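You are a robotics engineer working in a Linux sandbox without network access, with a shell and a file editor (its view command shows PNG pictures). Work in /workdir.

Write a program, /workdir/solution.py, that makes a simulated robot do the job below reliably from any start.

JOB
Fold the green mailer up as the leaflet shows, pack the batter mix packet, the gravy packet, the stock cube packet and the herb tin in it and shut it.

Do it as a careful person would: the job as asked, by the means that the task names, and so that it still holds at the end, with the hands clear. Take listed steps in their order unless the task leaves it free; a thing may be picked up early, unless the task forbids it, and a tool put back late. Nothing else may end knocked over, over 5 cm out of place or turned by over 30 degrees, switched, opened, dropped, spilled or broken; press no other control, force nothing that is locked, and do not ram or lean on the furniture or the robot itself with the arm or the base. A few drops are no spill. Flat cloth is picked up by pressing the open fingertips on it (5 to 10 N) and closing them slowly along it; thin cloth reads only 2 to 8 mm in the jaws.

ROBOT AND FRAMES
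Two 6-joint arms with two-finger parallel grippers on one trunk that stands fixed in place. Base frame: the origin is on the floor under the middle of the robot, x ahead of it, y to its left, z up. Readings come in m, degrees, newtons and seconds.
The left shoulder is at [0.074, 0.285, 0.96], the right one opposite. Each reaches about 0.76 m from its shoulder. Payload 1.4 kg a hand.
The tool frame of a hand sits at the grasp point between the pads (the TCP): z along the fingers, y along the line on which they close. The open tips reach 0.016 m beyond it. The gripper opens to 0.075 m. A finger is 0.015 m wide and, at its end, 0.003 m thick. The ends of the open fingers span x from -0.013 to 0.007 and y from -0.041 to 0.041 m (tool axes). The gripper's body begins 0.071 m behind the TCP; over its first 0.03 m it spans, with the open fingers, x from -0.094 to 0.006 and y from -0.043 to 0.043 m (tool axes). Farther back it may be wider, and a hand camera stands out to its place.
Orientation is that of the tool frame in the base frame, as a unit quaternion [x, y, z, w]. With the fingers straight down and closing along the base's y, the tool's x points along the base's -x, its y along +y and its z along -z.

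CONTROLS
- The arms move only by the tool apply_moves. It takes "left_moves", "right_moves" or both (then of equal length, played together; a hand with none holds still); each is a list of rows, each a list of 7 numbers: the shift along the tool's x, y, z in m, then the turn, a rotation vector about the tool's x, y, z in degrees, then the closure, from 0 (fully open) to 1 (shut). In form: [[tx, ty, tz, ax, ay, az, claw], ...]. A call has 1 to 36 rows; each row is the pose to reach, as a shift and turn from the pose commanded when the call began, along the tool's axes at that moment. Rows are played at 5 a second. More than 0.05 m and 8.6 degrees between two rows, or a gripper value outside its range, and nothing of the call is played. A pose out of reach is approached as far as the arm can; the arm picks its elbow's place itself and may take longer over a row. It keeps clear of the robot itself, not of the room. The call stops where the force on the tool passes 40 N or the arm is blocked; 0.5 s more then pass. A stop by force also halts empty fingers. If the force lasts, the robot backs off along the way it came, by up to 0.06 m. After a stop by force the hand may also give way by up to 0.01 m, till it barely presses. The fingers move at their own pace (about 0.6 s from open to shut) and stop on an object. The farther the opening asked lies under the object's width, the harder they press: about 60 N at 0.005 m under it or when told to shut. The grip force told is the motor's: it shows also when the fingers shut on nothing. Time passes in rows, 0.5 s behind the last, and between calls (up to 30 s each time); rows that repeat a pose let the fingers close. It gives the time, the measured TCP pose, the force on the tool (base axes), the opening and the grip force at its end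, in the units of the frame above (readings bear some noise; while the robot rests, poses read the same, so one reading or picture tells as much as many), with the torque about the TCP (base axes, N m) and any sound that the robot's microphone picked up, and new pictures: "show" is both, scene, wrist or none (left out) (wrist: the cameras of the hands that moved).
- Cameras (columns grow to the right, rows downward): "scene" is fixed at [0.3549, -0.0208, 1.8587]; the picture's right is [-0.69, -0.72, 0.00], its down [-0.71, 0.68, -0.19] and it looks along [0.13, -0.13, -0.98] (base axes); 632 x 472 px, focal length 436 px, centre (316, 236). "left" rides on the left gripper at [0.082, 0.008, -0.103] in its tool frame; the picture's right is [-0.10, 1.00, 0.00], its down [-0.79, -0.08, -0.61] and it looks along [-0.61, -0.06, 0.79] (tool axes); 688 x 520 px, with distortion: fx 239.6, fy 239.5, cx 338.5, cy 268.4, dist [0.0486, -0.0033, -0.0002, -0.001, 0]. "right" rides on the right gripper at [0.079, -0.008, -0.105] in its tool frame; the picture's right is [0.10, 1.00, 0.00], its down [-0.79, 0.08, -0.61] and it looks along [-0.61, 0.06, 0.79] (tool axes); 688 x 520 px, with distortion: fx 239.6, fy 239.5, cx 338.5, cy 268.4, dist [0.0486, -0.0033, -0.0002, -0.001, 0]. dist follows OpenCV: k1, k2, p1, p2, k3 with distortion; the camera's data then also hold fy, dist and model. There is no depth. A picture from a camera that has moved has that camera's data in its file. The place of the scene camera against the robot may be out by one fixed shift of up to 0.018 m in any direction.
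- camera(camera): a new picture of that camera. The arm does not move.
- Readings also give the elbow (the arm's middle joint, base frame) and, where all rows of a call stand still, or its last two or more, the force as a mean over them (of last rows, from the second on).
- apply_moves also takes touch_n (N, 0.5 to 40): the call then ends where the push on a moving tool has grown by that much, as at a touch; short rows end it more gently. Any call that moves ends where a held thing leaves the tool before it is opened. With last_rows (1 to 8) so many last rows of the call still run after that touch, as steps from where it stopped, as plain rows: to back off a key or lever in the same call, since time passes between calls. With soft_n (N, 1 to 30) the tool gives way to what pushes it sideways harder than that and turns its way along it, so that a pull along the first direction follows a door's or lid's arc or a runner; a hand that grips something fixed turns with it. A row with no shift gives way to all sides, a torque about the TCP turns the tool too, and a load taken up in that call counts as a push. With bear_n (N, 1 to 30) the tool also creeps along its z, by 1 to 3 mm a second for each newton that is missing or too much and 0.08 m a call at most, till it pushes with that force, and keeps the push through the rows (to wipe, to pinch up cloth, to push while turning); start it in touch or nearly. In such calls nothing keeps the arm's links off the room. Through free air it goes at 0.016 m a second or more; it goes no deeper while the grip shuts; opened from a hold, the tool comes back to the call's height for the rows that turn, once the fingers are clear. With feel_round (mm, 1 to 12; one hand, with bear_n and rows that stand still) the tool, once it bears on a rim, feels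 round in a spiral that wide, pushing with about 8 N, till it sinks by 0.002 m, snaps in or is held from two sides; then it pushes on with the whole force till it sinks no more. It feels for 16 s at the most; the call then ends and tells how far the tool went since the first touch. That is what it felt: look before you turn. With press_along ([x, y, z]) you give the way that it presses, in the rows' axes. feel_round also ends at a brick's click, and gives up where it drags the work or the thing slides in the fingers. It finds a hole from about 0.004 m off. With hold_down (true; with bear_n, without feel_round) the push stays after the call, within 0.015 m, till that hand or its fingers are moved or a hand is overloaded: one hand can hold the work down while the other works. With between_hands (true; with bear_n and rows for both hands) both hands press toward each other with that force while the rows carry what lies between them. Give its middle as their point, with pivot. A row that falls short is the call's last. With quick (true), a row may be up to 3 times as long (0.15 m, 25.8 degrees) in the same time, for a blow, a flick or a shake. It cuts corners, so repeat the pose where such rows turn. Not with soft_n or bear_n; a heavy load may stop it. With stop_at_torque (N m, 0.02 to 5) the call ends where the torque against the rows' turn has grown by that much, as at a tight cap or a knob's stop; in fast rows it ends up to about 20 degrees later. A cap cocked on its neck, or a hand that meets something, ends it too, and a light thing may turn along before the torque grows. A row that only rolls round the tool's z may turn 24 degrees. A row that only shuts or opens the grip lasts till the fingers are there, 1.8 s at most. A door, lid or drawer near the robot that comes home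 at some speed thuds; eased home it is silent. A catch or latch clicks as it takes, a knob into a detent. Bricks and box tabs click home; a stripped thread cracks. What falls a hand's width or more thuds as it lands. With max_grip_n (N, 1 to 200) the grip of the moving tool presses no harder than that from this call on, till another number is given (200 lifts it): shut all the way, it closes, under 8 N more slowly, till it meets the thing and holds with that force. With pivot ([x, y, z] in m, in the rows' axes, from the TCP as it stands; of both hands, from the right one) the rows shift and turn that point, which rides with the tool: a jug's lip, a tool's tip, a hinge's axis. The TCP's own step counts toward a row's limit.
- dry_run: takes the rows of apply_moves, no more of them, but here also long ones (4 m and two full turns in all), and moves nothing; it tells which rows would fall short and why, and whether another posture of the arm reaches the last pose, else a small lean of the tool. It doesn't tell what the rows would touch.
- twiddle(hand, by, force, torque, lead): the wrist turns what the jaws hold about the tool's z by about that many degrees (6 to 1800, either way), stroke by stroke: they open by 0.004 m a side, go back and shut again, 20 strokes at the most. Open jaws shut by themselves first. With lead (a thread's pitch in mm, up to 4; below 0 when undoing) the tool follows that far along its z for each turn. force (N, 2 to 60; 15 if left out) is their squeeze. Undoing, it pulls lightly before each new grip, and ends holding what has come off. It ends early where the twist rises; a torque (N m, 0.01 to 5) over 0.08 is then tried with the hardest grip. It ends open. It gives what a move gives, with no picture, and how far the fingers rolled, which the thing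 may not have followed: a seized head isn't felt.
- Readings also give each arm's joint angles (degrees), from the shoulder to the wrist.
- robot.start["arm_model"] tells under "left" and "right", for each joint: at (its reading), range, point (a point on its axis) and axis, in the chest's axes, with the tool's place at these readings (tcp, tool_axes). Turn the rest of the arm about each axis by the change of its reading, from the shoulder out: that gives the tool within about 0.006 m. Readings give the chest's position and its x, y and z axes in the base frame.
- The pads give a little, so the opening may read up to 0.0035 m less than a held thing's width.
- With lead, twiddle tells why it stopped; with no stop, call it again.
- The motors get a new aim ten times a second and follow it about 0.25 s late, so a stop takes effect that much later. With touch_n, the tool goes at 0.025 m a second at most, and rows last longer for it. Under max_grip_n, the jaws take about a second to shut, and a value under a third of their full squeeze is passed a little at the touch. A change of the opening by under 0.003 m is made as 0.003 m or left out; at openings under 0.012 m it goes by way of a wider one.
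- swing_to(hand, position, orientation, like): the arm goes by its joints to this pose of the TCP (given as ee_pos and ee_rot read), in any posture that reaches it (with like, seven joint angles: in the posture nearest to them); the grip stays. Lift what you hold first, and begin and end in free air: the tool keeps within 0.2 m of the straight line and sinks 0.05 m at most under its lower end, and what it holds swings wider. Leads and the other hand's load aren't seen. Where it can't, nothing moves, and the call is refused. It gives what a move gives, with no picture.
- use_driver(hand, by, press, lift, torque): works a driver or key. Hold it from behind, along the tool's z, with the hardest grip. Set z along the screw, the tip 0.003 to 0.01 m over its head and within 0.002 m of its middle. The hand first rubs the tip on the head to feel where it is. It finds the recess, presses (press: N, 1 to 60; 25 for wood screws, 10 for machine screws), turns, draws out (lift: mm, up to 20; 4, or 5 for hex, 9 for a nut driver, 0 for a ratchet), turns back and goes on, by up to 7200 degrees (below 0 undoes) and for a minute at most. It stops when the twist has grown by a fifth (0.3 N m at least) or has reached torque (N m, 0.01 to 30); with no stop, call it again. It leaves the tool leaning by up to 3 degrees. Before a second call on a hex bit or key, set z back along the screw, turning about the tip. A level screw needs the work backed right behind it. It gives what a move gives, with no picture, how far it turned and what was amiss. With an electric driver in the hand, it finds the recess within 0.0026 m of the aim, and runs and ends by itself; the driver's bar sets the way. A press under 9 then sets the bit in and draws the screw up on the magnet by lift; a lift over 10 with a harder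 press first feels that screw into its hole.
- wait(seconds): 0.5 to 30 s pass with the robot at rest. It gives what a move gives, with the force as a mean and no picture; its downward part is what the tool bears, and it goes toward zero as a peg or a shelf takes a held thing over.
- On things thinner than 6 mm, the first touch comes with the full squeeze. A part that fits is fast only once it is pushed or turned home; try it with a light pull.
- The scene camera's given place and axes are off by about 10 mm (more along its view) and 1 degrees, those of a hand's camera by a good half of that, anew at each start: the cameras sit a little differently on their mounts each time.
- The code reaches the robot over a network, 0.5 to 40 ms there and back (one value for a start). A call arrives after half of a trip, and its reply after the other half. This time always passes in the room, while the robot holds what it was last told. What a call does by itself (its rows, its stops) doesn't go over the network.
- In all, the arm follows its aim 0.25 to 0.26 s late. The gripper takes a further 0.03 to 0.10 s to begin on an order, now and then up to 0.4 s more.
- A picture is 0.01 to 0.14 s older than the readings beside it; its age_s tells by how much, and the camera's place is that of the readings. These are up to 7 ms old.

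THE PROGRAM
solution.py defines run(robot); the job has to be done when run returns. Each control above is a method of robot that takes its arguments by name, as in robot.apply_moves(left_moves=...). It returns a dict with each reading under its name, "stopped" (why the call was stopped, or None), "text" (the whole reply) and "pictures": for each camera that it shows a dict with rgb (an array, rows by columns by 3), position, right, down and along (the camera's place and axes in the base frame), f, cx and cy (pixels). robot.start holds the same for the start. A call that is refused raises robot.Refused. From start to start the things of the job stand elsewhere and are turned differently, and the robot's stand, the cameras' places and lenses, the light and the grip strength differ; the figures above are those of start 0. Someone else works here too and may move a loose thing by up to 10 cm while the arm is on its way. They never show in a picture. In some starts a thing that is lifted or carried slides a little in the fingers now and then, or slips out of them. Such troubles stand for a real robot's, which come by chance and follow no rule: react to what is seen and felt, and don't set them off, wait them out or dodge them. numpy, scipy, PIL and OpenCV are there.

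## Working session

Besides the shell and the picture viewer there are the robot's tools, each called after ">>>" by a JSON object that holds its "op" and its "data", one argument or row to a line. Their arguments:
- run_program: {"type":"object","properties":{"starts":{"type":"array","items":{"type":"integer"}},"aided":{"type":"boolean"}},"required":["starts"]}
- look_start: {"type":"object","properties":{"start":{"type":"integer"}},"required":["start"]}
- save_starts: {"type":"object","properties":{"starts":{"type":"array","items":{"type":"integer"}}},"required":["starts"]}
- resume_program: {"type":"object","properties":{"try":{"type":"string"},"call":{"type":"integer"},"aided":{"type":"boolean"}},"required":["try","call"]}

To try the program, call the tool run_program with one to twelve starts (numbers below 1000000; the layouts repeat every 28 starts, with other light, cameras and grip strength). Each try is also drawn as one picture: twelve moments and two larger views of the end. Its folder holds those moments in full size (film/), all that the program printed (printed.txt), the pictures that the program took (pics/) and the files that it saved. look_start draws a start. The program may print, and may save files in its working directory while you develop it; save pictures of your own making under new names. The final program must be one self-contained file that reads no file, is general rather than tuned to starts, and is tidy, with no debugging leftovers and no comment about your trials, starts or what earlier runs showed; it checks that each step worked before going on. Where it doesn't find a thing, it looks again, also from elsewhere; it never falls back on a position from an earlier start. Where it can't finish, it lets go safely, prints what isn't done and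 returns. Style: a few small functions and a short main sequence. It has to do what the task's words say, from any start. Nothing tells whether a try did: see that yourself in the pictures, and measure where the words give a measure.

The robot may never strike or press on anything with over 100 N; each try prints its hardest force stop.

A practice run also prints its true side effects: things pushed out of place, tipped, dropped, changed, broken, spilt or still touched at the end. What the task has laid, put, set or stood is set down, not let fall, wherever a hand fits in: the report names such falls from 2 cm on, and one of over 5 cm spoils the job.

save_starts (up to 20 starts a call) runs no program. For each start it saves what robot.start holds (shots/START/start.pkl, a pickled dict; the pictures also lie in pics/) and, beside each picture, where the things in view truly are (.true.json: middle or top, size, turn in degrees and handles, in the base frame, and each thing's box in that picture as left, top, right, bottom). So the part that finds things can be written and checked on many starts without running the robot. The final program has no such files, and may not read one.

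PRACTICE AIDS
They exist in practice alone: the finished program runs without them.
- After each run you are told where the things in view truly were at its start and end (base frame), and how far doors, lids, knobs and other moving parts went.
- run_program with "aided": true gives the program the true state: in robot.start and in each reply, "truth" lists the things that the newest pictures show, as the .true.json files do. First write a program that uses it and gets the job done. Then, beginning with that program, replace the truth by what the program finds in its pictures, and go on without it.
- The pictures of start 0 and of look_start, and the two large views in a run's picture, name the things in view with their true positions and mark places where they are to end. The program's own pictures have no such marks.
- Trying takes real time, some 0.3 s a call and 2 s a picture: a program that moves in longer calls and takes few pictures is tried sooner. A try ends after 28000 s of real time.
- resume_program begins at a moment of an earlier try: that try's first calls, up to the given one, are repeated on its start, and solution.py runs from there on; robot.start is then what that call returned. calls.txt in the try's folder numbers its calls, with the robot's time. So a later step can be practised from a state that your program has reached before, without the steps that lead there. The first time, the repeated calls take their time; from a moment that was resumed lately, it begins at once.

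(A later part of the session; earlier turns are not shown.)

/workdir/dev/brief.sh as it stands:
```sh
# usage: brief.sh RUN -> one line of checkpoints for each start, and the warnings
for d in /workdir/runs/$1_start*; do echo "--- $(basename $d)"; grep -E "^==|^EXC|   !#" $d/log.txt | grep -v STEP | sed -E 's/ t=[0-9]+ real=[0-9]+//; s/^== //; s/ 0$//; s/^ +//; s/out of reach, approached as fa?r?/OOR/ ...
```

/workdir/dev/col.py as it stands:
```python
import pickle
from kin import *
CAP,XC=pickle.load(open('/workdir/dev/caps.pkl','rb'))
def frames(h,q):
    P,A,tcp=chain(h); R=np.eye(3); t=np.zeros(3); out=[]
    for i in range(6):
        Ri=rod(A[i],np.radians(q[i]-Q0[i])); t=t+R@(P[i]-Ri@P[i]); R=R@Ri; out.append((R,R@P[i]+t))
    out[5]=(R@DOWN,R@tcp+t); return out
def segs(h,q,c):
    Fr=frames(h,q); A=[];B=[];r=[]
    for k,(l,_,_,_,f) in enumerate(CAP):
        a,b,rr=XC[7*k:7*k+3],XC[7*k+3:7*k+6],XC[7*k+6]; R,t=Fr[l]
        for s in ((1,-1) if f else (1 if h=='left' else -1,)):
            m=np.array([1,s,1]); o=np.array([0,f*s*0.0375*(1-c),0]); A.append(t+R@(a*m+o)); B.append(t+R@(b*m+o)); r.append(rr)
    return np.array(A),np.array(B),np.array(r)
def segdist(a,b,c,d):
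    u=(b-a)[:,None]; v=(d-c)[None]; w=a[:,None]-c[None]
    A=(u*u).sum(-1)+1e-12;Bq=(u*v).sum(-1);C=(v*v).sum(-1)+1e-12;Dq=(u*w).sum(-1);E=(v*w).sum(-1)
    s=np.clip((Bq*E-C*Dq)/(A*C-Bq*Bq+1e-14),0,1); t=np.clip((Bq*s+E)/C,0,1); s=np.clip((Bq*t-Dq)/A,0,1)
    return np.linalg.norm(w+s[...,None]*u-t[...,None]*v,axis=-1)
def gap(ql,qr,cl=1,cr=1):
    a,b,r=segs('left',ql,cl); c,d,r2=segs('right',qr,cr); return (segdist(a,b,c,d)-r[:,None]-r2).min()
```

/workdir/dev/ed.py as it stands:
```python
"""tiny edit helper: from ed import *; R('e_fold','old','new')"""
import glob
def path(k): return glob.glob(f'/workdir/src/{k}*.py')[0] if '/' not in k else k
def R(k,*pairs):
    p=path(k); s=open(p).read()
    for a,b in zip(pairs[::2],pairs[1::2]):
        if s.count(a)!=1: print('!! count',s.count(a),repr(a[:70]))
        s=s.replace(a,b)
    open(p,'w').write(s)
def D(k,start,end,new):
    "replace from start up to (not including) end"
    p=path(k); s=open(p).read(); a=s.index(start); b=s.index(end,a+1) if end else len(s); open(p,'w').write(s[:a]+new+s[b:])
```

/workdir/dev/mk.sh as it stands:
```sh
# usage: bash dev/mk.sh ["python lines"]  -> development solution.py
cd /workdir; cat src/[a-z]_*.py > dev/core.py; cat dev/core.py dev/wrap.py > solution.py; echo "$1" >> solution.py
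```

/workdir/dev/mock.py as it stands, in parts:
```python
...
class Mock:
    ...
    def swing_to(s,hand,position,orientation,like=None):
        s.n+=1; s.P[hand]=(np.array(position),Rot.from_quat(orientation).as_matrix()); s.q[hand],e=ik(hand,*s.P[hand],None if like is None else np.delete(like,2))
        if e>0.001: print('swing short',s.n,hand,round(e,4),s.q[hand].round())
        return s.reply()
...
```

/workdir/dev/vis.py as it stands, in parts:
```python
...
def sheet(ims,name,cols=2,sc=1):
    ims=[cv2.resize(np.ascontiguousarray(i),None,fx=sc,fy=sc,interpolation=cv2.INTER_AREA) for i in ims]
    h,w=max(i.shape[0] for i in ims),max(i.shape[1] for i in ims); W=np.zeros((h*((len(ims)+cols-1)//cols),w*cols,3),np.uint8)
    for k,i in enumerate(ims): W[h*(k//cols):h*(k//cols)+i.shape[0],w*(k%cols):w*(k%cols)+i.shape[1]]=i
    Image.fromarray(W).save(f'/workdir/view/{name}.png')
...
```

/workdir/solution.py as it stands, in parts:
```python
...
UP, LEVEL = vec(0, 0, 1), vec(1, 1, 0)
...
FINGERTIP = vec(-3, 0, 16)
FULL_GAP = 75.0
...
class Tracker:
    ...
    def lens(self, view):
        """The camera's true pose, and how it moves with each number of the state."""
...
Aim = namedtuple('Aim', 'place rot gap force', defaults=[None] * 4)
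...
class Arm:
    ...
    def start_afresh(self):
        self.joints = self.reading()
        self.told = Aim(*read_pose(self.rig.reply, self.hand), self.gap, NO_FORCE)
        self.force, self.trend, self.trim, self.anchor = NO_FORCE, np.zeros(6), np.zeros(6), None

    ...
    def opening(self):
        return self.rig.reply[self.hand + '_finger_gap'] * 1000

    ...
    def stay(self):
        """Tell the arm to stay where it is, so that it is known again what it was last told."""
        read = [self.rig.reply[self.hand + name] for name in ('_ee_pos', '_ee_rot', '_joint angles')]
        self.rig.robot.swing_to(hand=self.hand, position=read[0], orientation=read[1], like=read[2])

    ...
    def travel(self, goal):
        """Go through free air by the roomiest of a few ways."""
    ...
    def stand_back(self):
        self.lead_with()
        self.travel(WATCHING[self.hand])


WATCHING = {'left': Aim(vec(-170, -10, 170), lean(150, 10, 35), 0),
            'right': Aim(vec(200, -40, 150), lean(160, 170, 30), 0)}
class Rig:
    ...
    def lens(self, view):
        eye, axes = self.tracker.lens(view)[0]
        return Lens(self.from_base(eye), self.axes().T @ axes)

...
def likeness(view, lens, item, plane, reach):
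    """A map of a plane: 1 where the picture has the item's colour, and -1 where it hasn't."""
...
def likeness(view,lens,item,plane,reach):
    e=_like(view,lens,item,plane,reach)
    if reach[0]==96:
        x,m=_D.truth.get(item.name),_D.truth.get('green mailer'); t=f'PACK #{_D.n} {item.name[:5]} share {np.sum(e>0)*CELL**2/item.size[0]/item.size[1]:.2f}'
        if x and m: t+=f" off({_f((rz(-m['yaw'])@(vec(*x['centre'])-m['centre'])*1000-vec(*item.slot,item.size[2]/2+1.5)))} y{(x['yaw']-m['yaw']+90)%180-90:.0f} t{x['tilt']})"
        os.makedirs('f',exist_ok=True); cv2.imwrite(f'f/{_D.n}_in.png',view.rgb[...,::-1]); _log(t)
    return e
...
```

```bash
cd /workdir; cat dev/wrap.py; cat dev/sum.sh; bash dev/brief.sh 119
```

```text
"""appended to the core for development runs: logging, saved views, checkpoints"""
import sys,os,pickle,traceback,time
sys.path.insert(0,'/workdir/dev')
from col import gap as _armgap
_TRUE={'front':'front wall','back':'back wall','lid':'lid','tuck':'tuck flap'}; _AB={'front':'F','back':'B','lid':'Lid','tuck':'Tk'}
for _h in SIDE:
    for _n,_a,_t in(('front ear','Fe','front ear'),('back ear','Be','back ear'),('wing','W','lid wing'),('outer','O','outer wall'),('top','T','wall top'),('inner','I','inner wall')):
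        _TRUE[f'{_h} {_n}']=f'{_h} {_t}'; _AB[f'{_h} {_n}']=_h[0].upper()+_a
class _D: n=0; truth={}; shown={}; now={}; m=None; dep=0; t0=time.time(); where={}
def _log(*a):
    with open('log.txt','a') as f: print(*a,file=f)
def _f(v): return ' '.join(str(int(round(x))) for x in v)
def _tag():
    fr=sys._getframe(2); names=[]
    while fr:
        n=fr.f_code.co_name
        if not n.startswith(('_','<')) and n not in('move','until','run','grip'): names.append(n)
        if n=='run': break
        fr=fr.f_back
    return '<'.join(names[:2] if names and names[0] in('withdraw','press_on','travel','approach') else names[:1])
class _Robot:
    def __init__(s,r): s.r=r; s.start=r.start; s.Refused=r.Refused; s.see(r.start)
    def see(s,r):
        _D.now={t['name'].replace('green mailer ',''):t for t in r.get('truth',[])}; _D.truth.update(_D.now)
    def __getattr__(s,k):
        def call(**kw):
            r=getattr(s.r,k)(**kw); _D.n+=1; s.see(r)
            for a,b in r.items():
                if 'out of reach' in a or 'leant' in a or a=='heard' or (a=='stopped' and b): _log(f'   !#{_D.n}',a[:40],str(b)[:110])
            if r.get('stopped') and 'blocked' in r['stopped']: open('blocked.txt','a').write(r['text']+'\n')
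            if 'left_ee_pos' in r:
                g=_armgap(read_joints(r,'left'),read_joints(r,'right'),1-r['left_finger_gap']/.075,1-r['right_finger_gap']/.075)
                if g<.008: _log(f'   !#{_D.n} GAP',round(g*1000))
            return r
        return call
def _changes():
    t=''; m=_D.now.get('green mailer')
    if m:
        v=vec(m['centre'][0]*1000,m['centre'][1]*1000,m['yaw'])
        if _D.m is None: _D.m=v
        d=v-_D.m
        if abs(d).max()>1.9 or m['tilt']>2: t+=f" M+({_f(rz(-v[2])@vec(d[0],d[1],0)+d[2]*UP)} t{m['tilt']})"; _D.m=v
    for k,n in _TRUE.items():
        if n in _D.now and abs(_D.now[n]['now']-_D.shown.get(k,0))>1.9: _D.shown[k]=_D.now[n]['now']; t+=f" {_AB[k]}={_D.shown[k]:.0f}"
    for n,x in _D.now.items():
        if 'packet' in n or 'tin' in n or 'tray' in n:
            v=vec(*(1000*vec(*x['centre'])-TABLE*UP),x.get('yaw',0),x.get('tilt',0))
            if abs(v-_D.where.setdefault(n,v)).max()>3: _D.where[n]=v; t+=f' {n[:5]}({_f(v)})'
    return t
def _state(arm):
    a,b=arm.aim(),arm.aim_at(arm.reading())
    return f"{arm.hand[0]}({_f(b.place)}) e({_f(b.place-a.place)}) F({_f(vec(*arm.rig.reply[arm.hand+'_contact_force'])@arm.rig.axes())}) g{arm.opening():.0f}"
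_move,_grip,_update,_until,_near,_play=Rig.move,Arm.grip,Tracker.update,until,nearest_joints,Rig.play
def _m(s,paths,**k):
    _D.miss=0; _D.tag=_tag()
    try: _move(s,paths,**k)
    finally:
        c=_changes()
        if c or _D.miss or not _D.tag.startswith(('travel','withdraw')) or any(np.linalg.norm(a.felt_place()-a.aim().place)>14 for a in paths):
            _log(f'#{_D.n} {_D.tag}',' '.join(_state(a) for a in paths)+c,f'IK!{_D.miss:.0f}' if _D.miss else '')
def _p(s,orders,grip=None):
    _play(s,orders,grip)
    if any(v in getattr(_D,'tag','') for v in VERBOSE): _log(f'     #{_D.n}',' '.join(_state(a) for a in s.arms.values() if a in orders[0] or a.is_pressing())+_changes())
def _g(s,*a,**k):
    _D.tag=''; _grip(s,*a,**k)
    if not _tag().startswith('withdraw'): _log(f'#{_D.n} grip',_state(s)+_changes())
def _nj(hand,place,rot,point,errors):
    q=_near(hand,place,rot,point,errors); e=np.linalg.norm(turn_between(posture(hand,q+errors(q)).rot,rot))
    if e>1: _D.miss=max(getattr(_D,'miss',0),e)
    return q
def _u(T,views,unsure,touched):
    os.makedirs('v',exist_ok=True); t0=time.process_time()
    pack=lambda v:{**{k:(tuple(x) if k=='given' else x) for k,x in v.__dict__.items() if k not in('green','rgb')},'rgb':cv2.imencode('.png',v.rgb)[1]}
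    pickle.dump(([pack(v) for v in views],{k:x for k,x in T.__dict__.items()},list(unsure),touched,_D.truth),open(f'v/{_D.n}.pkl','wb'))
    res=[]; st=Tracker.settle
    def spy(*a): res.append(st(*a)); return res[-1]
    tip=lambda v:(lambda P:rz(-T.frame()[1])@(P.tcp+P.rot@FINGERTIP-T.frame()[0]))(posture(v.camera,v.joints[v.camera]+T.joint_errors(v.camera,v.joints[v.camera])))
    a=tip(views[-1]) if views[-1].camera!='scene' else 0
    Tracker.settle=spy
    try: ok=_update(T,views,unsure,touched)
    finally: Tracker.settle=st
    t=f"#{_D.n} LOOK {''.join(v.camera[0] for v in views)} {' '.join(f'{x:.2f}' for x in res)}"
    if len(views)==1 and views[0].camera!='scene': t+=f' d({_f(tip(views[0])-a)})'
    else: t+=f" at({_f(T['place'])})"
    m=_D.truth.get('green mailer')
    if m: t+=f" err({_f(T['place']-vec(m['centre'][0]*1000,m['centre'][1]*1000,m['yaw']))})"
    for k,n in _TRUE.items():
        tr=_D.truth.get(n,{}).get('now')
        if k in unsure or (tr is not None and abs(T[k][0]-tr)>7 and len(views)>1 and _AB[k][1:] not in('T','I')): t+=f" {_AB[k]}~{T[k][0]:.0f}"+(f"/{tr:.0f}" if tr is not None else '')
    _log(t+_changes()); return ok
def _save(rig,name):
    os.makedirs('st',exist_ok=True)
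    arms={h:{k:(tuple(x) if k=='told' else x) for k,x in a.__dict__.items() if k!='rig'} for h,a in rig.arms.items()}
    own={k:x for k,x in rig.__dict__.items() if k not in('robot','arms','left','right','tracker')}; own['reply']={k:x for k,x in rig.reply.items() if k!='pictures'}
    pickle.dump((own,arms,rig.tracker.__dict__,_D.step,_D.n,_D.truth),open(f'st/{_D.n}.pkl','wb'))
    _log(f'== #{_D.n} {name} t={rig.reply["clock"]:.0f} real={time.time()-_D.t0:.0f}')
class _Halt(BaseException): pass
def until(rig,done,action,*args):
    def _act(*a):
        name=' '.join([action.__name__]+[x if isinstance(x,str) else x.hand if isinstance(x,Arm) else x.name[:5] for x in args if isinstance(x,(str,Arm,Item))]+[str(a[-1])])
        _save(rig,name)
        if STOP and re.search(STOP,name): raise _Halt
        action(*a)
    _act.__name__=action.__name__; _until(rig,done,_act,*args)
Rig.move,Arm.grip,Tracker.update,nearest_joints,Rig.play=_m,_g,_u,_nj,_p
def _load(rig,path):
    own,arms,T,first,_D.n,_D.truth=pickle.load(open(path,'rb')); rig.__dict__.update(own); rig.tracker.__dict__.update(T)
    for h,a in arms.items(): rig.arms[h].__dict__.update(a); rig.arms[h].told=Aim(*a['told'])
    _D.shown={k:_D.truth[n]['now'] for k,n in _TRUE.items() if n in _D.truth}; return first
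def run(robot):
    rig=Rig(_Robot(robot)); first=_load(rig,RESUME) if RESUME else 0
    try:
        for _D.step in range(first,len(STEPS)):
            if _D.step in SKIP: continue
            if _D.step>first: _save(rig,'STEP '+STEPS[_D.step][0])
            STEPS[_D.step][1](rig)
        _save(rig,'END')
    except _Halt: pass
    except Exception as e: _log('EXC',repr(e),[(x.name,x.lineno) for x in traceback.extract_tb(e.__traceback__) if not x.name.startswith(('_','until'))][-4:])
    print(open('log.txt').read().strip().split('\n')[-1][:200])
_like=likeness
def likeness(view,lens,item,plane,reach):
    e=_like(view,lens,item,plane,reach)
    if reach[0]==96:
        x,m=_D.truth.get(item.name),_D.truth.get('green mailer'); t=f'PACK #{_D.n} {item.name[:5]} share {np.sum(e>0)*CELL**2/item.size[0]/item.size[1]:.2f}'
        if x and m: t+=f" off({_f((rz(-m['yaw'])@(vec(*x['centre'])-m['centre'])*1000-vec(*item.slot,item.size[2]/2+1.5)))} y{(x['yaw']-m['yaw']+90)%180-90:.0f} t{x['tilt']})"
        os.makedirs('f',exist_ok=True); cv2.imwrite(f'f/{_D.n}_in.png',view.rgb[...,::-1]); _log(t)
    return e
_find=find
def find(rig,view,item,plane,reach):
    sc=[]; mm=cv2.minMaxLoc
    def spy(a): r=mm(a); sc.append(r[1]); return r
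    cv2.minMaxLoc=spy
    try: top=_find(rig,view,item,plane,reach)
    finally: cv2.minMaxLoc=mm
    t=f'#{_D.n} FIND {view.camera[0]} {item.name[:5]} {max(sc[-29:]):.2f}'; x=_D.truth.get(item.name)
    if top:
        yaw=atan(top.rot[1,0],top.rot[0,0]); t+=f' at({_f(top.place[:2])} {yaw:.0f})'
        if x: t+=f" err({_f(rig.to_base(top.place)[:2]-1000*vec(*x['centre'][:2]))} {(yaw+rig.tracker.frame()[1]-x['yaw']+90)%180-90:.0f})"
    m=_D.truth.get('green mailer')
    os.makedirs('f',exist_ok=True); cv2.imwrite(f'f/{_D.n}_{item.name[:4]}.png',view.rgb[...,::-1])
    _log(t); return top
RESUME=STOP=None; VERBOSE=(); SKIP=()
def mark(*names):
    "checkpoints before these functions"
    for n in names:
        def _w(*a,_f0=globals()[n],_n=n):
            _save(a[0] if isinstance(a[0],Rig) else a[0].rig,'before '+_n)
            if STOP and re.search(STOP,'before '+_n): raise _Halt
            return _f0(*a)
        globals()[n]=_w
def snap(rig,name,cams=('scene','left','right')):
    "pictures for the developer alone"
    t={}
    for c in cams:
        im=rig.robot.camera(camera=c)['pictures'][c]['rgb']; t.update(_D.now); cv2.imwrite(f'snap_{name}_{c}.png',(im if c=='scene' else im[::-1,::-1])[...,::-1])
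    _log('SNAP',name,' '.join(f"{_AB[k]}={t[n]['now']}" for k,n in _TRUE.items() if n in t))
def peek(rig,*names):
    "true angles for the developer alone"
    t={}
    for c in('scene','left','right'):
        if all(_TRUE[k] in t for k in names): break
        rig.robot.camera(camera=c); t.update(_D.now)
    _log('      PEEK',' '.join(f"{_AB[k]}={t[_TRUE[k]]['now']}" for k in names if _TRUE[k] in t))
# usage: sum.sh RUN [regex]  -> compact view of the logs
for d in /workdir/runs/$1_start*; do echo "--- $d"; grep -E "^==|^EXC|   !#|LOOK s|$2^PACK" $d/log.txt | sed -E 's/ real=[0-9]+//; s/out of reach, approached as f/OOR/' | cut -c1-170; done
--- 119_start12
#15 slide_blank|#42 raise_front|#42 lift_front_edge|#87 raise_back|#87 lift_lid|#87 pinch_up_wing|#178 carry_to_spot|#198 fold_flaps R|#240 fold_flaps R 1|#268 fold_flaps L|#313 fold_flaps L 1|#343 fold_side R|#343 crease_side R|#370 set_back R|#385 set_back R 1|#398 set_back R 2|#411 set_back R 3|
--- 119_start13
#15 slide_blank|#45 slide_blank 1|#70 raise_front|#70 lift_front_edge|#115 raise_back|#115 lift_lid|#115 pinch_up_wing|#206 carry_to_spot|#225 fold_flaps R|#272 fold_flaps R 1|#300 fold_flaps L|#350 fold_side R|#350 crease_side R|#377 set_back R|!#412 heard click, click|#430 fold_side L|#430 flatten_wing L|#447 crease_side L|!#493 heard click, click|#519 carry_to_spot|#543 pack_item batte|#584 pack_item gravy|#622 pack_item stock|#663 pack_item herb |#743 carry_to_spot|!#744 L hand OOR row 23 (row 23: the arm would meet the other arm; sho|!#744 GAP 3|EXC Refused('it found no way there; nothing moved') [('play', 914), ('|
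--- 119_start3
#15 slide_blank|#38 raise_front|#38 lift_front_edge|#59 lift_front_edge 1|#72 lift_front_edge 2|!#80 GAP 4|#109 raise_back|#109 lift_lid|#109 pinch_up_wing|#200 fold_flaps R|#243 fold_flaps R 1|#272 fold_flaps L|#317 fold_side R|#317 crease_side R|#344 set_back R|!#385 heard click, click|#403 fold_side L|#403 flatten_wing L|#420 crease_side L|!#430 stopped stopped in row 7 (right hand): the force on the tool pas|#440 crease_side L 1|!#491 heard click, click|#520 carry_to_spot|#543 pack_item batte|#555 pack_item batte 1|#567 pack_item batte 2|#579 pack_item batte 3|
--- 119_start7
#15 slide_blank|#45 slide_blank 1|#72 slide_blank 2|#93 raise_front|#93 lift_front_edge|#138 raise_back|#138 lift_lid|#138 pinch_up_wing|#229 fold_flaps R|#272 fold_flaps R 1|#301 fold_flaps L|#346 fold_side R|#346 crease_side R|#373 set_back R|!#408 heard click, click|#426 fold_side L|#426 flatten_wing L|#443 crease_side L|!#491 heard click, click|#513 carry_to_spot|#538 pack_item gravy|#560 pack_item gravy 1|#599 carry_to_spot|!#600 L hand OOR row 25 (row 25: the arm would meet the other arm; sho|!#600 GAP -1|EXC Refused('it found no way there; nothing moved') [('play', 914), ('|
```

```bash
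cd /workdir; awk '/== #520/,0' runs/119_start3/log.txt | cut -c1-170 | head -50; echo; awk '/== #663/,0' runs/119_start13/log.txt | cut -c1-170
```

```text
== #520 carry_to_spot 0 t=730 real=1417
#522 LOOK l 0.71 d(0 0 0) err(-3 -3 -1)
#524 grip_front l(-39 -67 41) e(1 1 -1) F(1 0 1) g38 
#525 grip l(-39 -66 41) e(1 2 -1) F(-1 -1 4) g2 M+(0 2 0 t1)
#526 grip_front l(-39 -66 40) e(1 1 -1) F(-2 -1 6) g2 
#535 carry_to_spot l(74 -69 45) e(1 4 1) F(-1 0 0) g2 M+(111 -4 1 t1) 
#543 LOOK slr 0.78 at(373 67 -89) err(-3 -3 0) RFe~79/90
== #543 pack_item batte 0 t=764 real=1476
#545 FIND r batte 0.96 at(175 120 49) err(-4 0 1)
#547 FIND r batte 0.51
#555 LOOK slr 0.84 at(373 67 -89) err(-3 -3 0) LFe~82/90 LO~98/90 RFe~78/90
== #555 pack_item batte 1 t=782 real=1495
#557 FIND r batte 0.96 at(179 115 47) err(-8 -3 -1)
#559 FIND r batte 0.40
#564 travel<stand_back r(201 -39 151) e(1 1 1) F(0 3 0) g0 IK!1
#567 LOOK slr 0.83 at(373 67 -89) err(-3 -3 0) LFe~82/90 LO~99/90 RFe~78/90
== #567 pack_item batte 2 t=800 real=1514
#569 FIND r batte 0.97 at(182 118 49) err(-5 -6 1)
#571 FIND r batte 0.41
#579 LOOK slr 0.83 at(373 67 -89) err(-3 -3 0) LFe~82/90 LO~99/90 RFe~77/90
== #579 pack_item batte 3 t=818 real=1533

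== #663 pack_item herb  0 t=884 real=1628
#665 FIND r herb  0.46
#666 FIND s herb  0.96 at(380 339 -1) err(2 10 2)
#668 FIND r herb  0.91 at(394 331 -1) err(-6 -4 2)
#670 FIND r herb  0.94 at(392 333 -1) err(-4 -2 2)
#673 lower r(394 341 45) e(2 0 0) F(0 -4 1) g0 
#677 lower r(392 364 19) e(-1 0 0) F(1 -5 1) g0 
#682 draw_nearer r(391 274 19) e(0 0 0) F(0 3 1) g0 herb (642 -334 14 85 0) 
#686 FIND r herb  0.67 at(365 239 69) err(-9 24 75)
#688 FIND r herb  0.90 at(383 240 -5) err(-9 6 1)
#690 FIND r herb  0.93 at(390 240 -5) err(-8 -1 1)
#693 lower r(391 251 47) e(0 2 1) F(-1 -1 1) g0 
#697 lower r(391 273 19) e(-1 2 0) F(0 -3 2) g0 
#701 draw_nearer r(389 200 19) e(2 -1 0) F(-1 2 1) g0 herb (578 -333 14 72 0) 
#705 FIND r herb  0.35
#706 FIND s herb  0.93 at(377 180 163) err(-4 10 2)
#708 FIND r herb  0.93 at(388 186 163) err(2 -1 2)
#710 FIND r herb  0.93 at(391 185 163) err(1 -4 2)
#713 lower r(397 182 37) e(1 -2 -5) F(-1 -4 0) g57 
#718 lower r(389 183 0) e(-1 -3 -4) F(0 -1 4) g57 
#719 pick_up r(389 183 0) e(-1 -2 -2) F(0 -4 2) g57 
#720 grip r(390 184 0) e(-1 -1 -2) F(-1 1 1) g40
#721 pick_up r(389 180 50) e(-1 -5 -7) F(0 -1 -1) g40 herb (574 -333 62 72 1) 
#722 travel<set_in r(189 -3 94) e(-1 -3 -1) F(1 -2 -1) g40 herb (384 -133 106 90 0) 
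#723 travel<approach r(71 -26 97) e(2 -2 -3) F(1 -1 0) g40 herb (361 -16 108 90 1) 
#724 LOOK r 0.80 d(4 0 1) err(-1 5 1)
#728 lower r(54 -24 41) e(-1 0 0) F(0 0 1) g40 herb (365 4 52 90 1) 
#733 lower r(51 -23 7) e(2 1 3) F(3 -1 8) g40 herb (366 5 25 90 25) 
#741 LOOK slr 0.76 at(386 52 -90) err(0 2 0) RFe~82/90
PACK #743 herb  share 1.13 off(-3 2 12 y-1 t25)
== #743 STEP fold the lid's wings t=978 real=1756
== #743 carry_to_spot 0 t=978 real=1756
   !#744 left hand out of reach, approached as fa row 23 (row 23: the arm would meet the other arm; short by 0.016 m and 7.0 degrees)
   !#744 GAP 3
#744 travel<approach l(-78 -57 121) e(-38 10 5) F(-3 3 2) g38 
EXC Refused('it found no way there; nothing moved') [('play', 914), ('stay', 766), ('call', 1765), ('call', 68)]
```

```bash
cd /workdir; grep -h PACK runs/119_start13/log.txt runs/119_start7/log.txt; cd dev; python3 - <<'E'
from vis import *
ims=[cv2.imread(f)[...,::-1] for f in ['/workdir/runs/119_start13/f/743_in.png','/workdir/runs/119_start3/f/545_batt.png','/workdir/runs/119_start3/f/547_batt.png','/workdir/runs/119_start3/f/559_batt.png']]
sheet(ims,'a')
E
```

```text
PACK #584 batte share 1.25 off(14 3 1 y-1 t0)
PACK #622 gravy share 0.96 off(-3 -1 0 y-1 t0)
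PACK #663 stock share 1.05 off(-4 0 0 y-1 t0)
PACK #743 herb  share 1.13 off(-3 2 12 y-1 t25)
PACK #599 gravy share 0.98 off(16 0 0 y-4 t0)
```

View /workdir/view/a.png

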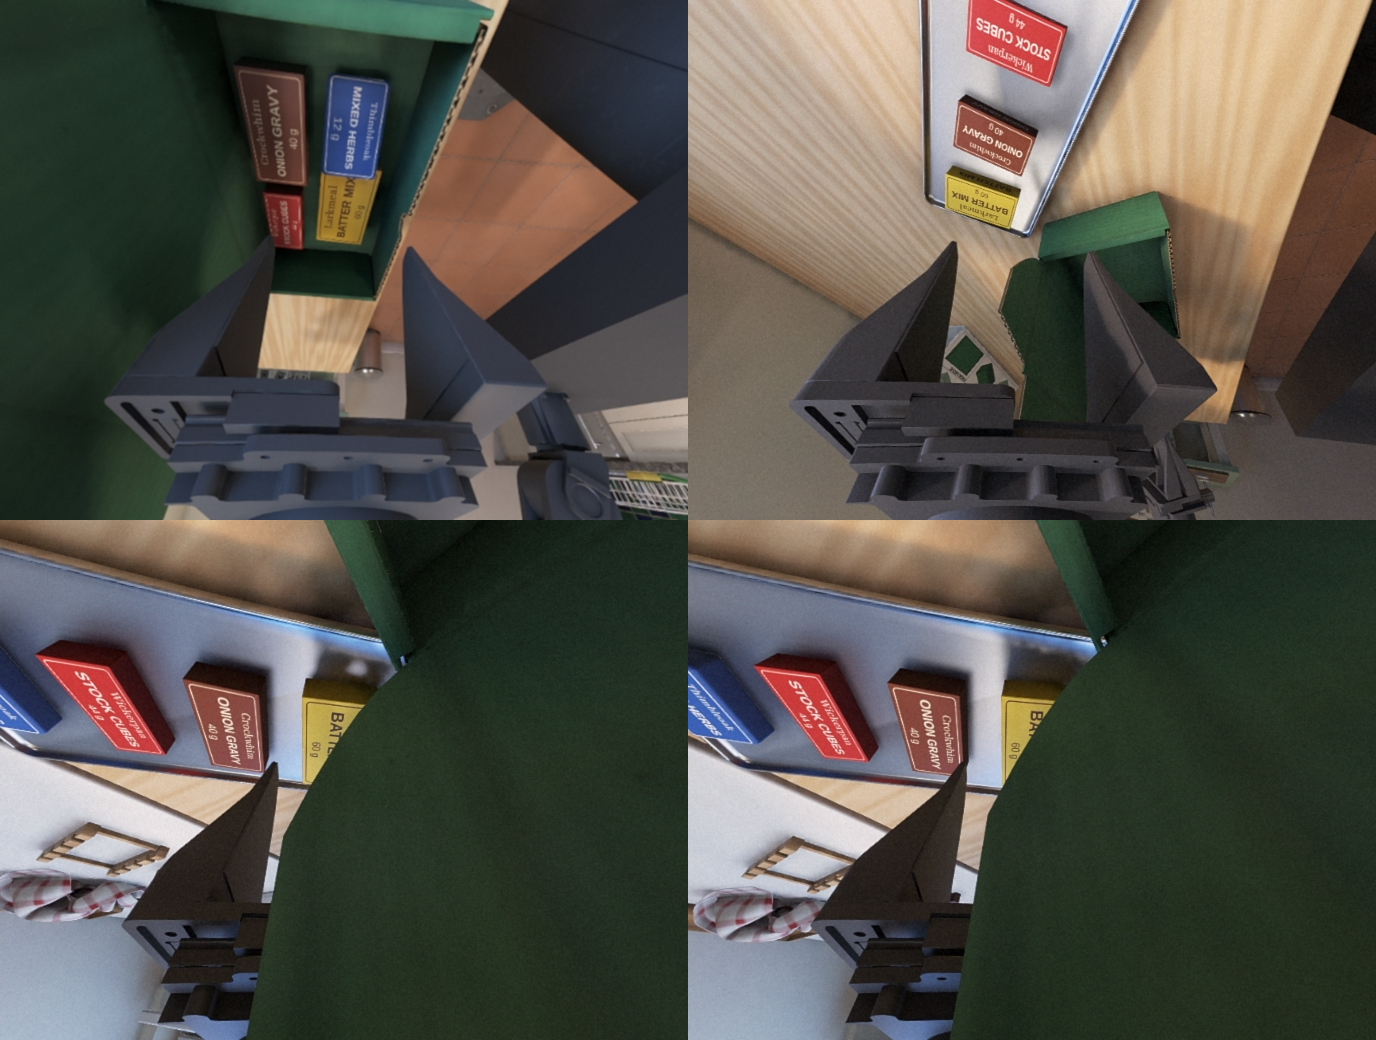

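```bash
cd /workdir; awk '/== #543/,/== #622/' runs/119_start13/log.txt | cut -c1-170;  awk '/== #513/,/== #599/' runs/119_start7/log.txt | cut -c1-170; cat dev/items.py | head -40
```

```text
== #543 pack_item batte 0 t=735 real=1411
#545 FIND r batte 0.07
#546 FIND s batte 0.93 at(383 113 3) err(-2 8 0)
#548 FIND r batte 0.92 at(391 115 3) err(1 0 0)
#551 lower r(384 115 41) e(-1 0 -1) F(-1 -1 0) g65 
#556 lower r(390 112 8) e(-1 -3 4) F(-1 0 6) g65 
#557 pick_up r(390 112 9) e(-1 -2 -1) F(-1 0 7) g65 
#558 grip r(392 120 8) e(2 6 -2) F(-1 1 0) g47 batte(513 -339 15 94 0)
#559 pick_up r(391 111 58) e(0 -4 -7) F(0 0 -2) g47 batte(503 -338 64 94 2) 
#560 travel<set_in r(192 -5 92) e(2 -5 -3) F(1 -3 -1) g47 batte(386 -155 98 -91 2) 
#561 travel<approach r(-14 -26 95) e(2 -4 -4) F(3 -2 -1) g47 batte(365 52 100 -90 2) 
#562 LOOK r 0.46 d(0 0 0) err(0 2 1)
#565 LOOK slr 0.63 at(391 50 -89) err(1 1 1)
#569 lower r(-31 -23 37) e(-1 -1 -4) F(1 -2 0) g47 batte(368 67 41 -90 2) 
#574 lower r(-35 -21 10) e(1 1 6) F(3 -1 6) g47 batte(371 71 15 -90 2) 
#577 withdraw<set_down r(-15 -19 100) e(0 3 -1) F(0 -1 0) g57 M+(-1 -4 0 t0) RI=98 
#582 LOOK slr 0.77 at(387 51 -89) err(0 1 0)
PACK #584 batte share 1.25 off(14 3 1 y-1 t0)
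== #584 pack_item gravy 0 t=785 real=1482
#586 FIND r gravy 0.55
#587 FIND s gravy 0.81 at(384 187 1) err(-4 7 3)
#589 FIND r gravy 0.87 at(381 190 -1) err(-1 10 1)
#592 lower r(375 189 39) e(1 -1 -2) F(0 -1 1) g60 
#597 lower r(380 188 0) e(0 -2 -4) F(0 -2 3) g60 
#598 pick_up r(380 188 0) e(0 -2 -2) F(-1 1 3) g60 
#599 grip r(380 188 0) e(0 -2 -2) F(0 0 4) g41 gravy(578 -337 14 90 0)
#600 pick_up r(380 189 47) e(0 -1 -10) F(0 2 -1) g41 gravy(580 -337 60 90 0) 
#601 travel<set_in r(191 -1 94) e(1 -1 -1) F(1 0 0) g41 gravy(384 -141 107 -90 14) 
#602 travel<approach r(64 5 92) e(2 -5 -5) F(2 -1 -1) g41 gravy(389 -13 104 -90 14) 
#603 LOOK r 0.85 d(3 0 2) err(0 6 0)
#607 lower r(44 28 41) e(-3 2 1) F(2 -1 0) g41 gravy(413 10 52 -90 15) 
#612 lower r(41 34 8) e(0 1 4) F(3 -4 7) g41 gravy(418 14 19 -90 14) 
#615 withdraw<set_down r(60 16 103) e(-2 7 4) F(-1 2 0) g51 gravy(421 14 13 -90 0) 
#620 LOOK slr 0.75 at(389 52 -89) err(1 1 0) RFe~82/90
PACK #622 gravy share 0.96 off(-3 -1 0 y-1 t0)
== #622 pack_item stock 0 t=832 real=1552
== #513 carry_to_spot 0 t=690 real=1309
#515 LOOK l 0.83 d(0 1 0) err(8 2 1)
#518 grip_front l(-40 -66 42) e(0 2 0) F(-1 0 0) g38 
#519 grip l(-40 -66 41) e(0 2 -1) F(0 -1 2) g2 M+(1 5 -1 t1)
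#520 grip_front l(-41 -66 41) e(-1 1 -1) F(0 0 4) g2 
#530 carry_to_spot l(81 -71 43) e(1 3 0) F(0 0 -1) g2 M+(119 -6 2 t1) 
#538 LOOK slr 0.72 at(394 49 -90) err(10 2 0) RFe~82/90
== #538 pack_item gravy 0 t=723 real=1368
#540 FIND r gravy 0.93 at(215 201 -3) err(11 6 0)
#541 travel<close_in r(225 194 64) e(2 0 -4) F(-1 3 0) g59 gravy(561 -199 14 -93 0) 
#542 FIND r gravy 0.70 at(247 178 -4) err(12 2 -1)
#544 FIND r gravy 0.76 at(243 172 -3) err(7 6 0)
#547 lower r(248 175 43) e(-2 3 2) F(0 3 0) g59 
#552 lower r(247 170 19) e(3 -2 15) F(2 -3 12) g59 
#553 withdraw<let_go r(247 170 20) e(4 -2 16) F(1 1 13) g59 
#555 withdraw<let_go r(259 169 76) e(1 -2 -16) F(1 0 -2) g75 
#560 LOOK slr 0.76 at(394 49 -90) err(10 2 0) RFe~81/90
== #560 pack_item gravy 1 t=746 real=1395
#561 travel<search r(330 22 186) e(1 -4 -4) F(-1 -3 -1) g75 B=89 
#562 FIND r gravy 0.80 at(253 171 174) err(5 -5 -3)
#564 FIND r gravy 0.86 at(245 177 178) err(10 4 1)
#566 FIND r gravy 0.80 at(240 174 179) err(7 8 2)
#569 lower r(246 175 39) e(0 2 -2) F(0 1 0) g59 
#574 lower r(241 172 4) e(0 -2 0) F(2 -3 3) g59 stock(506 -167 13 -94 0) 
#575 pick_up r(240 172 4) e(0 -2 -1) F(1 -2 0) g59 
#576 grip r(240 172 4) e(0 -2 -1) F(0 -2 1) g41 gravy(557 -199 14 -92 0)
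#577 pick_up r(240 171 57) e(-1 -3 -4) F(0 4 -1) g41 gravy(557 -199 48 -92 2) 
#578 travel<set_in r(189 -4 92) e(-1 -4 -3) F(-1 1 0) g41 gravy(379 -144 86 -91 13) 
#579 travel<approach r(64 4 93) e(2 -6 -4) F(2 -2 -1) g41 M+(-12 1 -2 t0) gravy(389 -20 86 -91 13) 
#580 LOOK r 0.79 d(15 2 1) err(10 6 1)
#584 lower r(46 27 41) e(-1 1 0) F(2 -2 0) g41 gravy(413 6 35 -100 32) 
#589 lower r(43 39 17) e(2 6 13) F(4 -4 12) g42 M+(-9 4 0 t0) gravy(424 12 16 -92 8) 
#590 withdraw<set_down r(42 39 17) e(1 6 13) F(3 -3 9) g42 
#592 withdraw<set_down r(60 17 101) e(-2 8 3) F(-2 2 0) g52 gravy(422 9 13 -95 0) 
#597 LOOK slr 0.77 at(400 69 -91) err(10 2 0) RFe~82/90
PACK #599 gravy share 0.98 off(16 0 0 y-4 t0)
== #599 carry_to_spot 0 t=791 real=1458
from vis import *
NAMES=['batter mix packet','gravy packet','stock cube packet','herb tin']
def start_views(s):
    r=pickle.load(open(f'/workdir/shots/{s}/start.pkl','rb')); out=[]
    for c in ('scene','right'):
        T={t['name']:t for t in json.load(open(f'/workdir/shots/{s}/pics/000_{c}.true.json'))['things']}
        out.append((View(c,r['pictures'][c],r),T))
    return out
```

```bash
cd /workdir; cp -r src src_119; cd dev; python3 - <<'E'
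from ed import *
R('d','''        self.rig.robot.swing_to(hand=self.hand, position=read[0], orientation=read[1], like=read[2])
''','''        try:
            self.rig.robot.swing_to(hand=self.hand, position=read[0], orientation=read[1], like=read[2])
            self.adrift = False
        except self.rig.robot.Refused:
            self.adrift = True
''',
'''        self.point, self.gap = FINGERTIP, min(self.opening(), FULL_GAP)
''','''        self.point, self.gap, self.adrift = FINGERTIP, min(self.opening(), FULL_GAP), False
''',
'''        self.travel(WATCHING[self.hand])
''','''        self.travel(WATCHING[self.hand])
        if self.adrift:
            self.stay()
            self.start_afresh()
''')
R('f','''    inside = likeness(view, rig.lens(view), item, Aim(24 * UP, np.eye(3)), (96, 63))
''','''    rig.right.stand_back()
    inside = likeness(view, rig.lens(view), item, Aim(24 * UP, np.eye(3)), (96, 63))
''')
E
cd ..; bash dev/mk.sh "RESUME='/workdir/runs/119_start13/st/743.pkl'; STOP=r' [2]\$'; VERBOSE=('fold_flap',)
_s7=STEPS[7][1]
STEPS=STEPS[:7]+(('wings',lambda rig:(look_it_over(rig),_s7(rig))),)+STEPS[8:]"; python3 -c "import ast;ast.parse(open('solution.py').read())"; cat dev/mock2.py | head -60
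```

```text
"""offline kinematic check of the dev solution.py: python3 dev/mock2.py START"""
import sys,os,pickle,importlib.util,numpy as np
from scipy.spatial.transform import Rotation as Rot
sp=importlib.util.spec_from_file_location('sol','/workdir/solution.py'); S=importlib.util.module_from_spec(sp); sp.loader.exec_module(S)
class Mock:
    class Refused(Exception): pass
    def __init__(s,st):
        s.start=pickle.load(open(f'/workdir/shots/{st}/start.pkl','rb'))
        if S.RESUME: s.start.update(pickle.load(open(S.RESUME,'rb'))[0]['reply']); s.start.pop('truth',0); s.start.pop('heard',0)
        s.P={h:S.read_pose(s.start,h) for h in S.SIDE}; s.c={h:0 for h in s.P}; s.t=0; s.n=0; s.pics=0
    def reply(s):
        r=dict(s.start); r['clock']=s.t; r['text']=''
        for h,(p,R) in s.P.items(): r[h+'_ee_pos']=list(p/1000); r[h+'_ee_rot']=list(Rot.from_matrix(R).as_quat()); r[h+'_finger_gap']=0.075*(1-s.c[h])
        return r
    def apply_moves(s,**kw):
        s.n+=1
        for h in s.P:
            rows=kw.get(h+'_moves')
            if rows is None: continue
            assert 1<=len(rows)<=36; p0,R0=s.P[h]; n=len(rows); worst=99
            for row in rows:
                p,R=p0+R0@np.array(row[:3])*1000,R0@S.turn(row[3:6])
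                if np.linalg.norm(p-s.P[h][0])>50 or np.linalg.norm(S.turn_between(R,s.P[h][1]))>8.6: S._log('ROW TOO LONG',h)
                assert 0<=row[6]<=1; s.P[h]=(p,R); s.c[h]=row[6]
                m,r=S.arm_balls(h,S.joints_for(h,p,R),75*(1-row[6])); worst=min(worst,(S.box_distance(m,*S.TRUNK)-r)[6:].min())
            if worst<5: S._log('   !TRUNK',h,round(worst))
        s.t+=0.5+0.2*n; return s.reply()
    def wait(s,seconds): s.n+=1; s.t+=seconds; return s.reply()
def look(rig):
    m.pics+=3; rig.touched,rig.unsure=False,[]; rig.clicks.update(left=2,right=2); return [S.View('scene',m.start['pictures']['scene'],m.start)]
def glance(rig,h): m.pics+=1
S.Rig.look,S.Rig.glance=look,glance
tr=S.Arm.move
def move(arm,*aims,**k):
    if k.get('step')==40:
        c=max(arm.crowding([a]) for a in aims)
        if c>500: S._log('   !CROWD',arm.hand,round(c),'ends',round(arm.crowding([arm.aim()])),round(arm.crowding(aims[-1:])),S._f(arm.aim().place),'->',S._f(aims[-1].place))
    tr(arm,*aims,**k)
S.Arm.move=move
os.makedirs('/tmp/mock',exist_ok=True); os.chdir('/tmp/mock')
if os.path.exists('log.txt'): os.remove('log.txt')
m=Mock(int(sys.argv[1])); S.run(m); print('mock done',m.n,'calls',m.pics,'pictures',round(m.t),'s')
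```

>>> {"op": "resume_program", "data": {
  "try": "119_start13",
  "call": 743,
  "aided": true
}}

```text
start 13: the program ran to its end; ended at 1232 s after 191 calls; force stops 0; side effects: none; picture: runs/120_start13/film.png
truly, at the start (base frame, m): green mailer middle [0.454, 0.107, 0.741], turned -37.0 degrees; batter mix packet middle [0.509, -0.339, 0.755], turned 94.0 degrees; green mailer inside top [0.457, 0.11, 0.743], turned -37.0 degrees; gravy packet middle [0.583, -0.337, 0.754], turned 89.0 degrees; stock cube packet middle [0.657, -0.336, 0.753], turned 93.0 degrees; herb tin middle [0.731, -0.334, 0.754], turned 88.0 degrees; green mailer left front ear middle [0.288, 0.111, 0.741], turned to -0.0 degrees (shut 90.0, open 0.0); green mailer front wall middle [0.394, 0.029, 0.741], turned to 0.0 degrees (shut 90.0, open 0.0); green mailer left outer wall middle [0.342, 0.193, 0.741], turned to 0.0 degrees (shut 90.0, open 0.0); green mailer left wall top middle [0.314, 0.215, 0.741], turned to 0.0 degrees (shut 90.0, open 0.0); green mailer left inner wall middle [0.286, 0.236, 0.741], turned to 0.0 degrees (shut 90.0, open 0.0); green mailer right front ear middle [0.502, -0.052, 0.741], turned to -0.0 degrees (shut 90.0, open 0.0); green mailer left back ear middle [0.407, 0.267, 0.741], turned to 0.0 degrees (shut 90.0, open 0.0); green mailer right outer wall middle [0.566, 0.022, 0.741], turned to 0.0 degrees (shut 90.0, open 0.0); green mailer back wall middle [0.515, 0.186, 0.741], turned to -0.0 degrees (shut 90.0, open 0.0); green mailer right wall top middle [0.595, 0.0, 0.741], turned to 0.0 degrees (shut 90.0, open 0.0)
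truly, at the end (base frame, m): green mailer middle [0.391, 0.178, 0.741], turned -102.0 degrees; batter mix packet middle [0.373, 0.205, 0.754], turned -105.0 degrees; stock cube packet middle [0.437, 0.22, 0.752], turned -104.0 degrees; herb tin middle [0.356, 0.131, 0.753], turned 76.0 degrees; green mailer left lid wing middle [0.419, 0.27, 0.846], turned to 93.5 degrees (shut 90.0, open 0.0); green mailer left wall top middle [0.414, 0.281, 0.807], turned to 81.1 degrees (shut 90.0, open 0.0); green mailer right lid wing middle [0.377, 0.081, 0.846], turned to 86.7 degrees (shut 90.0, open 0.0); green mailer right wall top middle [0.369, 0.075, 0.807], turned to 81.9 degrees (shut 90.0, open 0.0); green mailer left outer wall middle [0.415, 0.284, 0.774], turned to 89.6 degrees (shut 90.0, open 0.0); green mailer left inner wall middle [0.413, 0.277, 0.776], turned to 98.2 degrees (shut 90.0, open 0.0); green mailer tuck flap middle [0.358, 0.186, 0.896], turned to 87.8 degrees (shut 90.0, open 0.0); green mailer right outer wall middle [0.368, 0.072, 0.774], turned to 89.6 degrees (shut 90.0, open 0.0); green mailer lid middle [0.418, 0.172, 0.859], turned to 34.8 degrees (shut 90.0, open 0.0); green mailer front wall middle [0.326, 0.193, 0.774], turned to 89.5 degrees (shut 90.0, open 0.0); green mailer back wall middle [0.456, 0.164, 0.774], turned to 90.8 degrees (shut 90.0, open 0.0); small steel tray middle [0.617, -0.337, 0.746], turned 91.0 degrees
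truly, parts that move: green mailer left front ear turns from 90 (shut) to 0 (open) degrees: -0 at the start, -69 to 156.8 on the way, 89.6 at the end; green mailer front wall turns from 90 (shut) to 0 (open) degrees: 0 at the start, -0.1 to 158.3 on the way, 89.5 at the end; green mailer left outer wall turns from 90 (shut) to 0 (open) degrees: 0 at the start, 0 to 90.4 on the way, 89.6 at the end; green mailer left wall top turns from 90 (shut) to 0 (open) degrees: 0 at the start, 0 to 98.8 on the way, 81.1 at the end; green mailer left inner wall turns from 90 (shut) to 0 (open) degrees: 0 at the start, 0 to 102.7 on the way, 98.2 at the end; green mailer right front ear turns from 90 (shut) to 0 (open) degrees: -0 at the start, -69 to 154.6 on the way, 89.6 at the end; green mailer left back ear turns from 90 (shut) to 0 (open) degrees: 0 at the start, -46.1 to 152.7 on the way, 89.6 at the end; green mailer right outer wall turns from 90 (shut) to 0 (open) degrees: 0 at the start, 0 to 90.4 on the way, 89.6 at the end
== #934 END t=1232 real=2054
```

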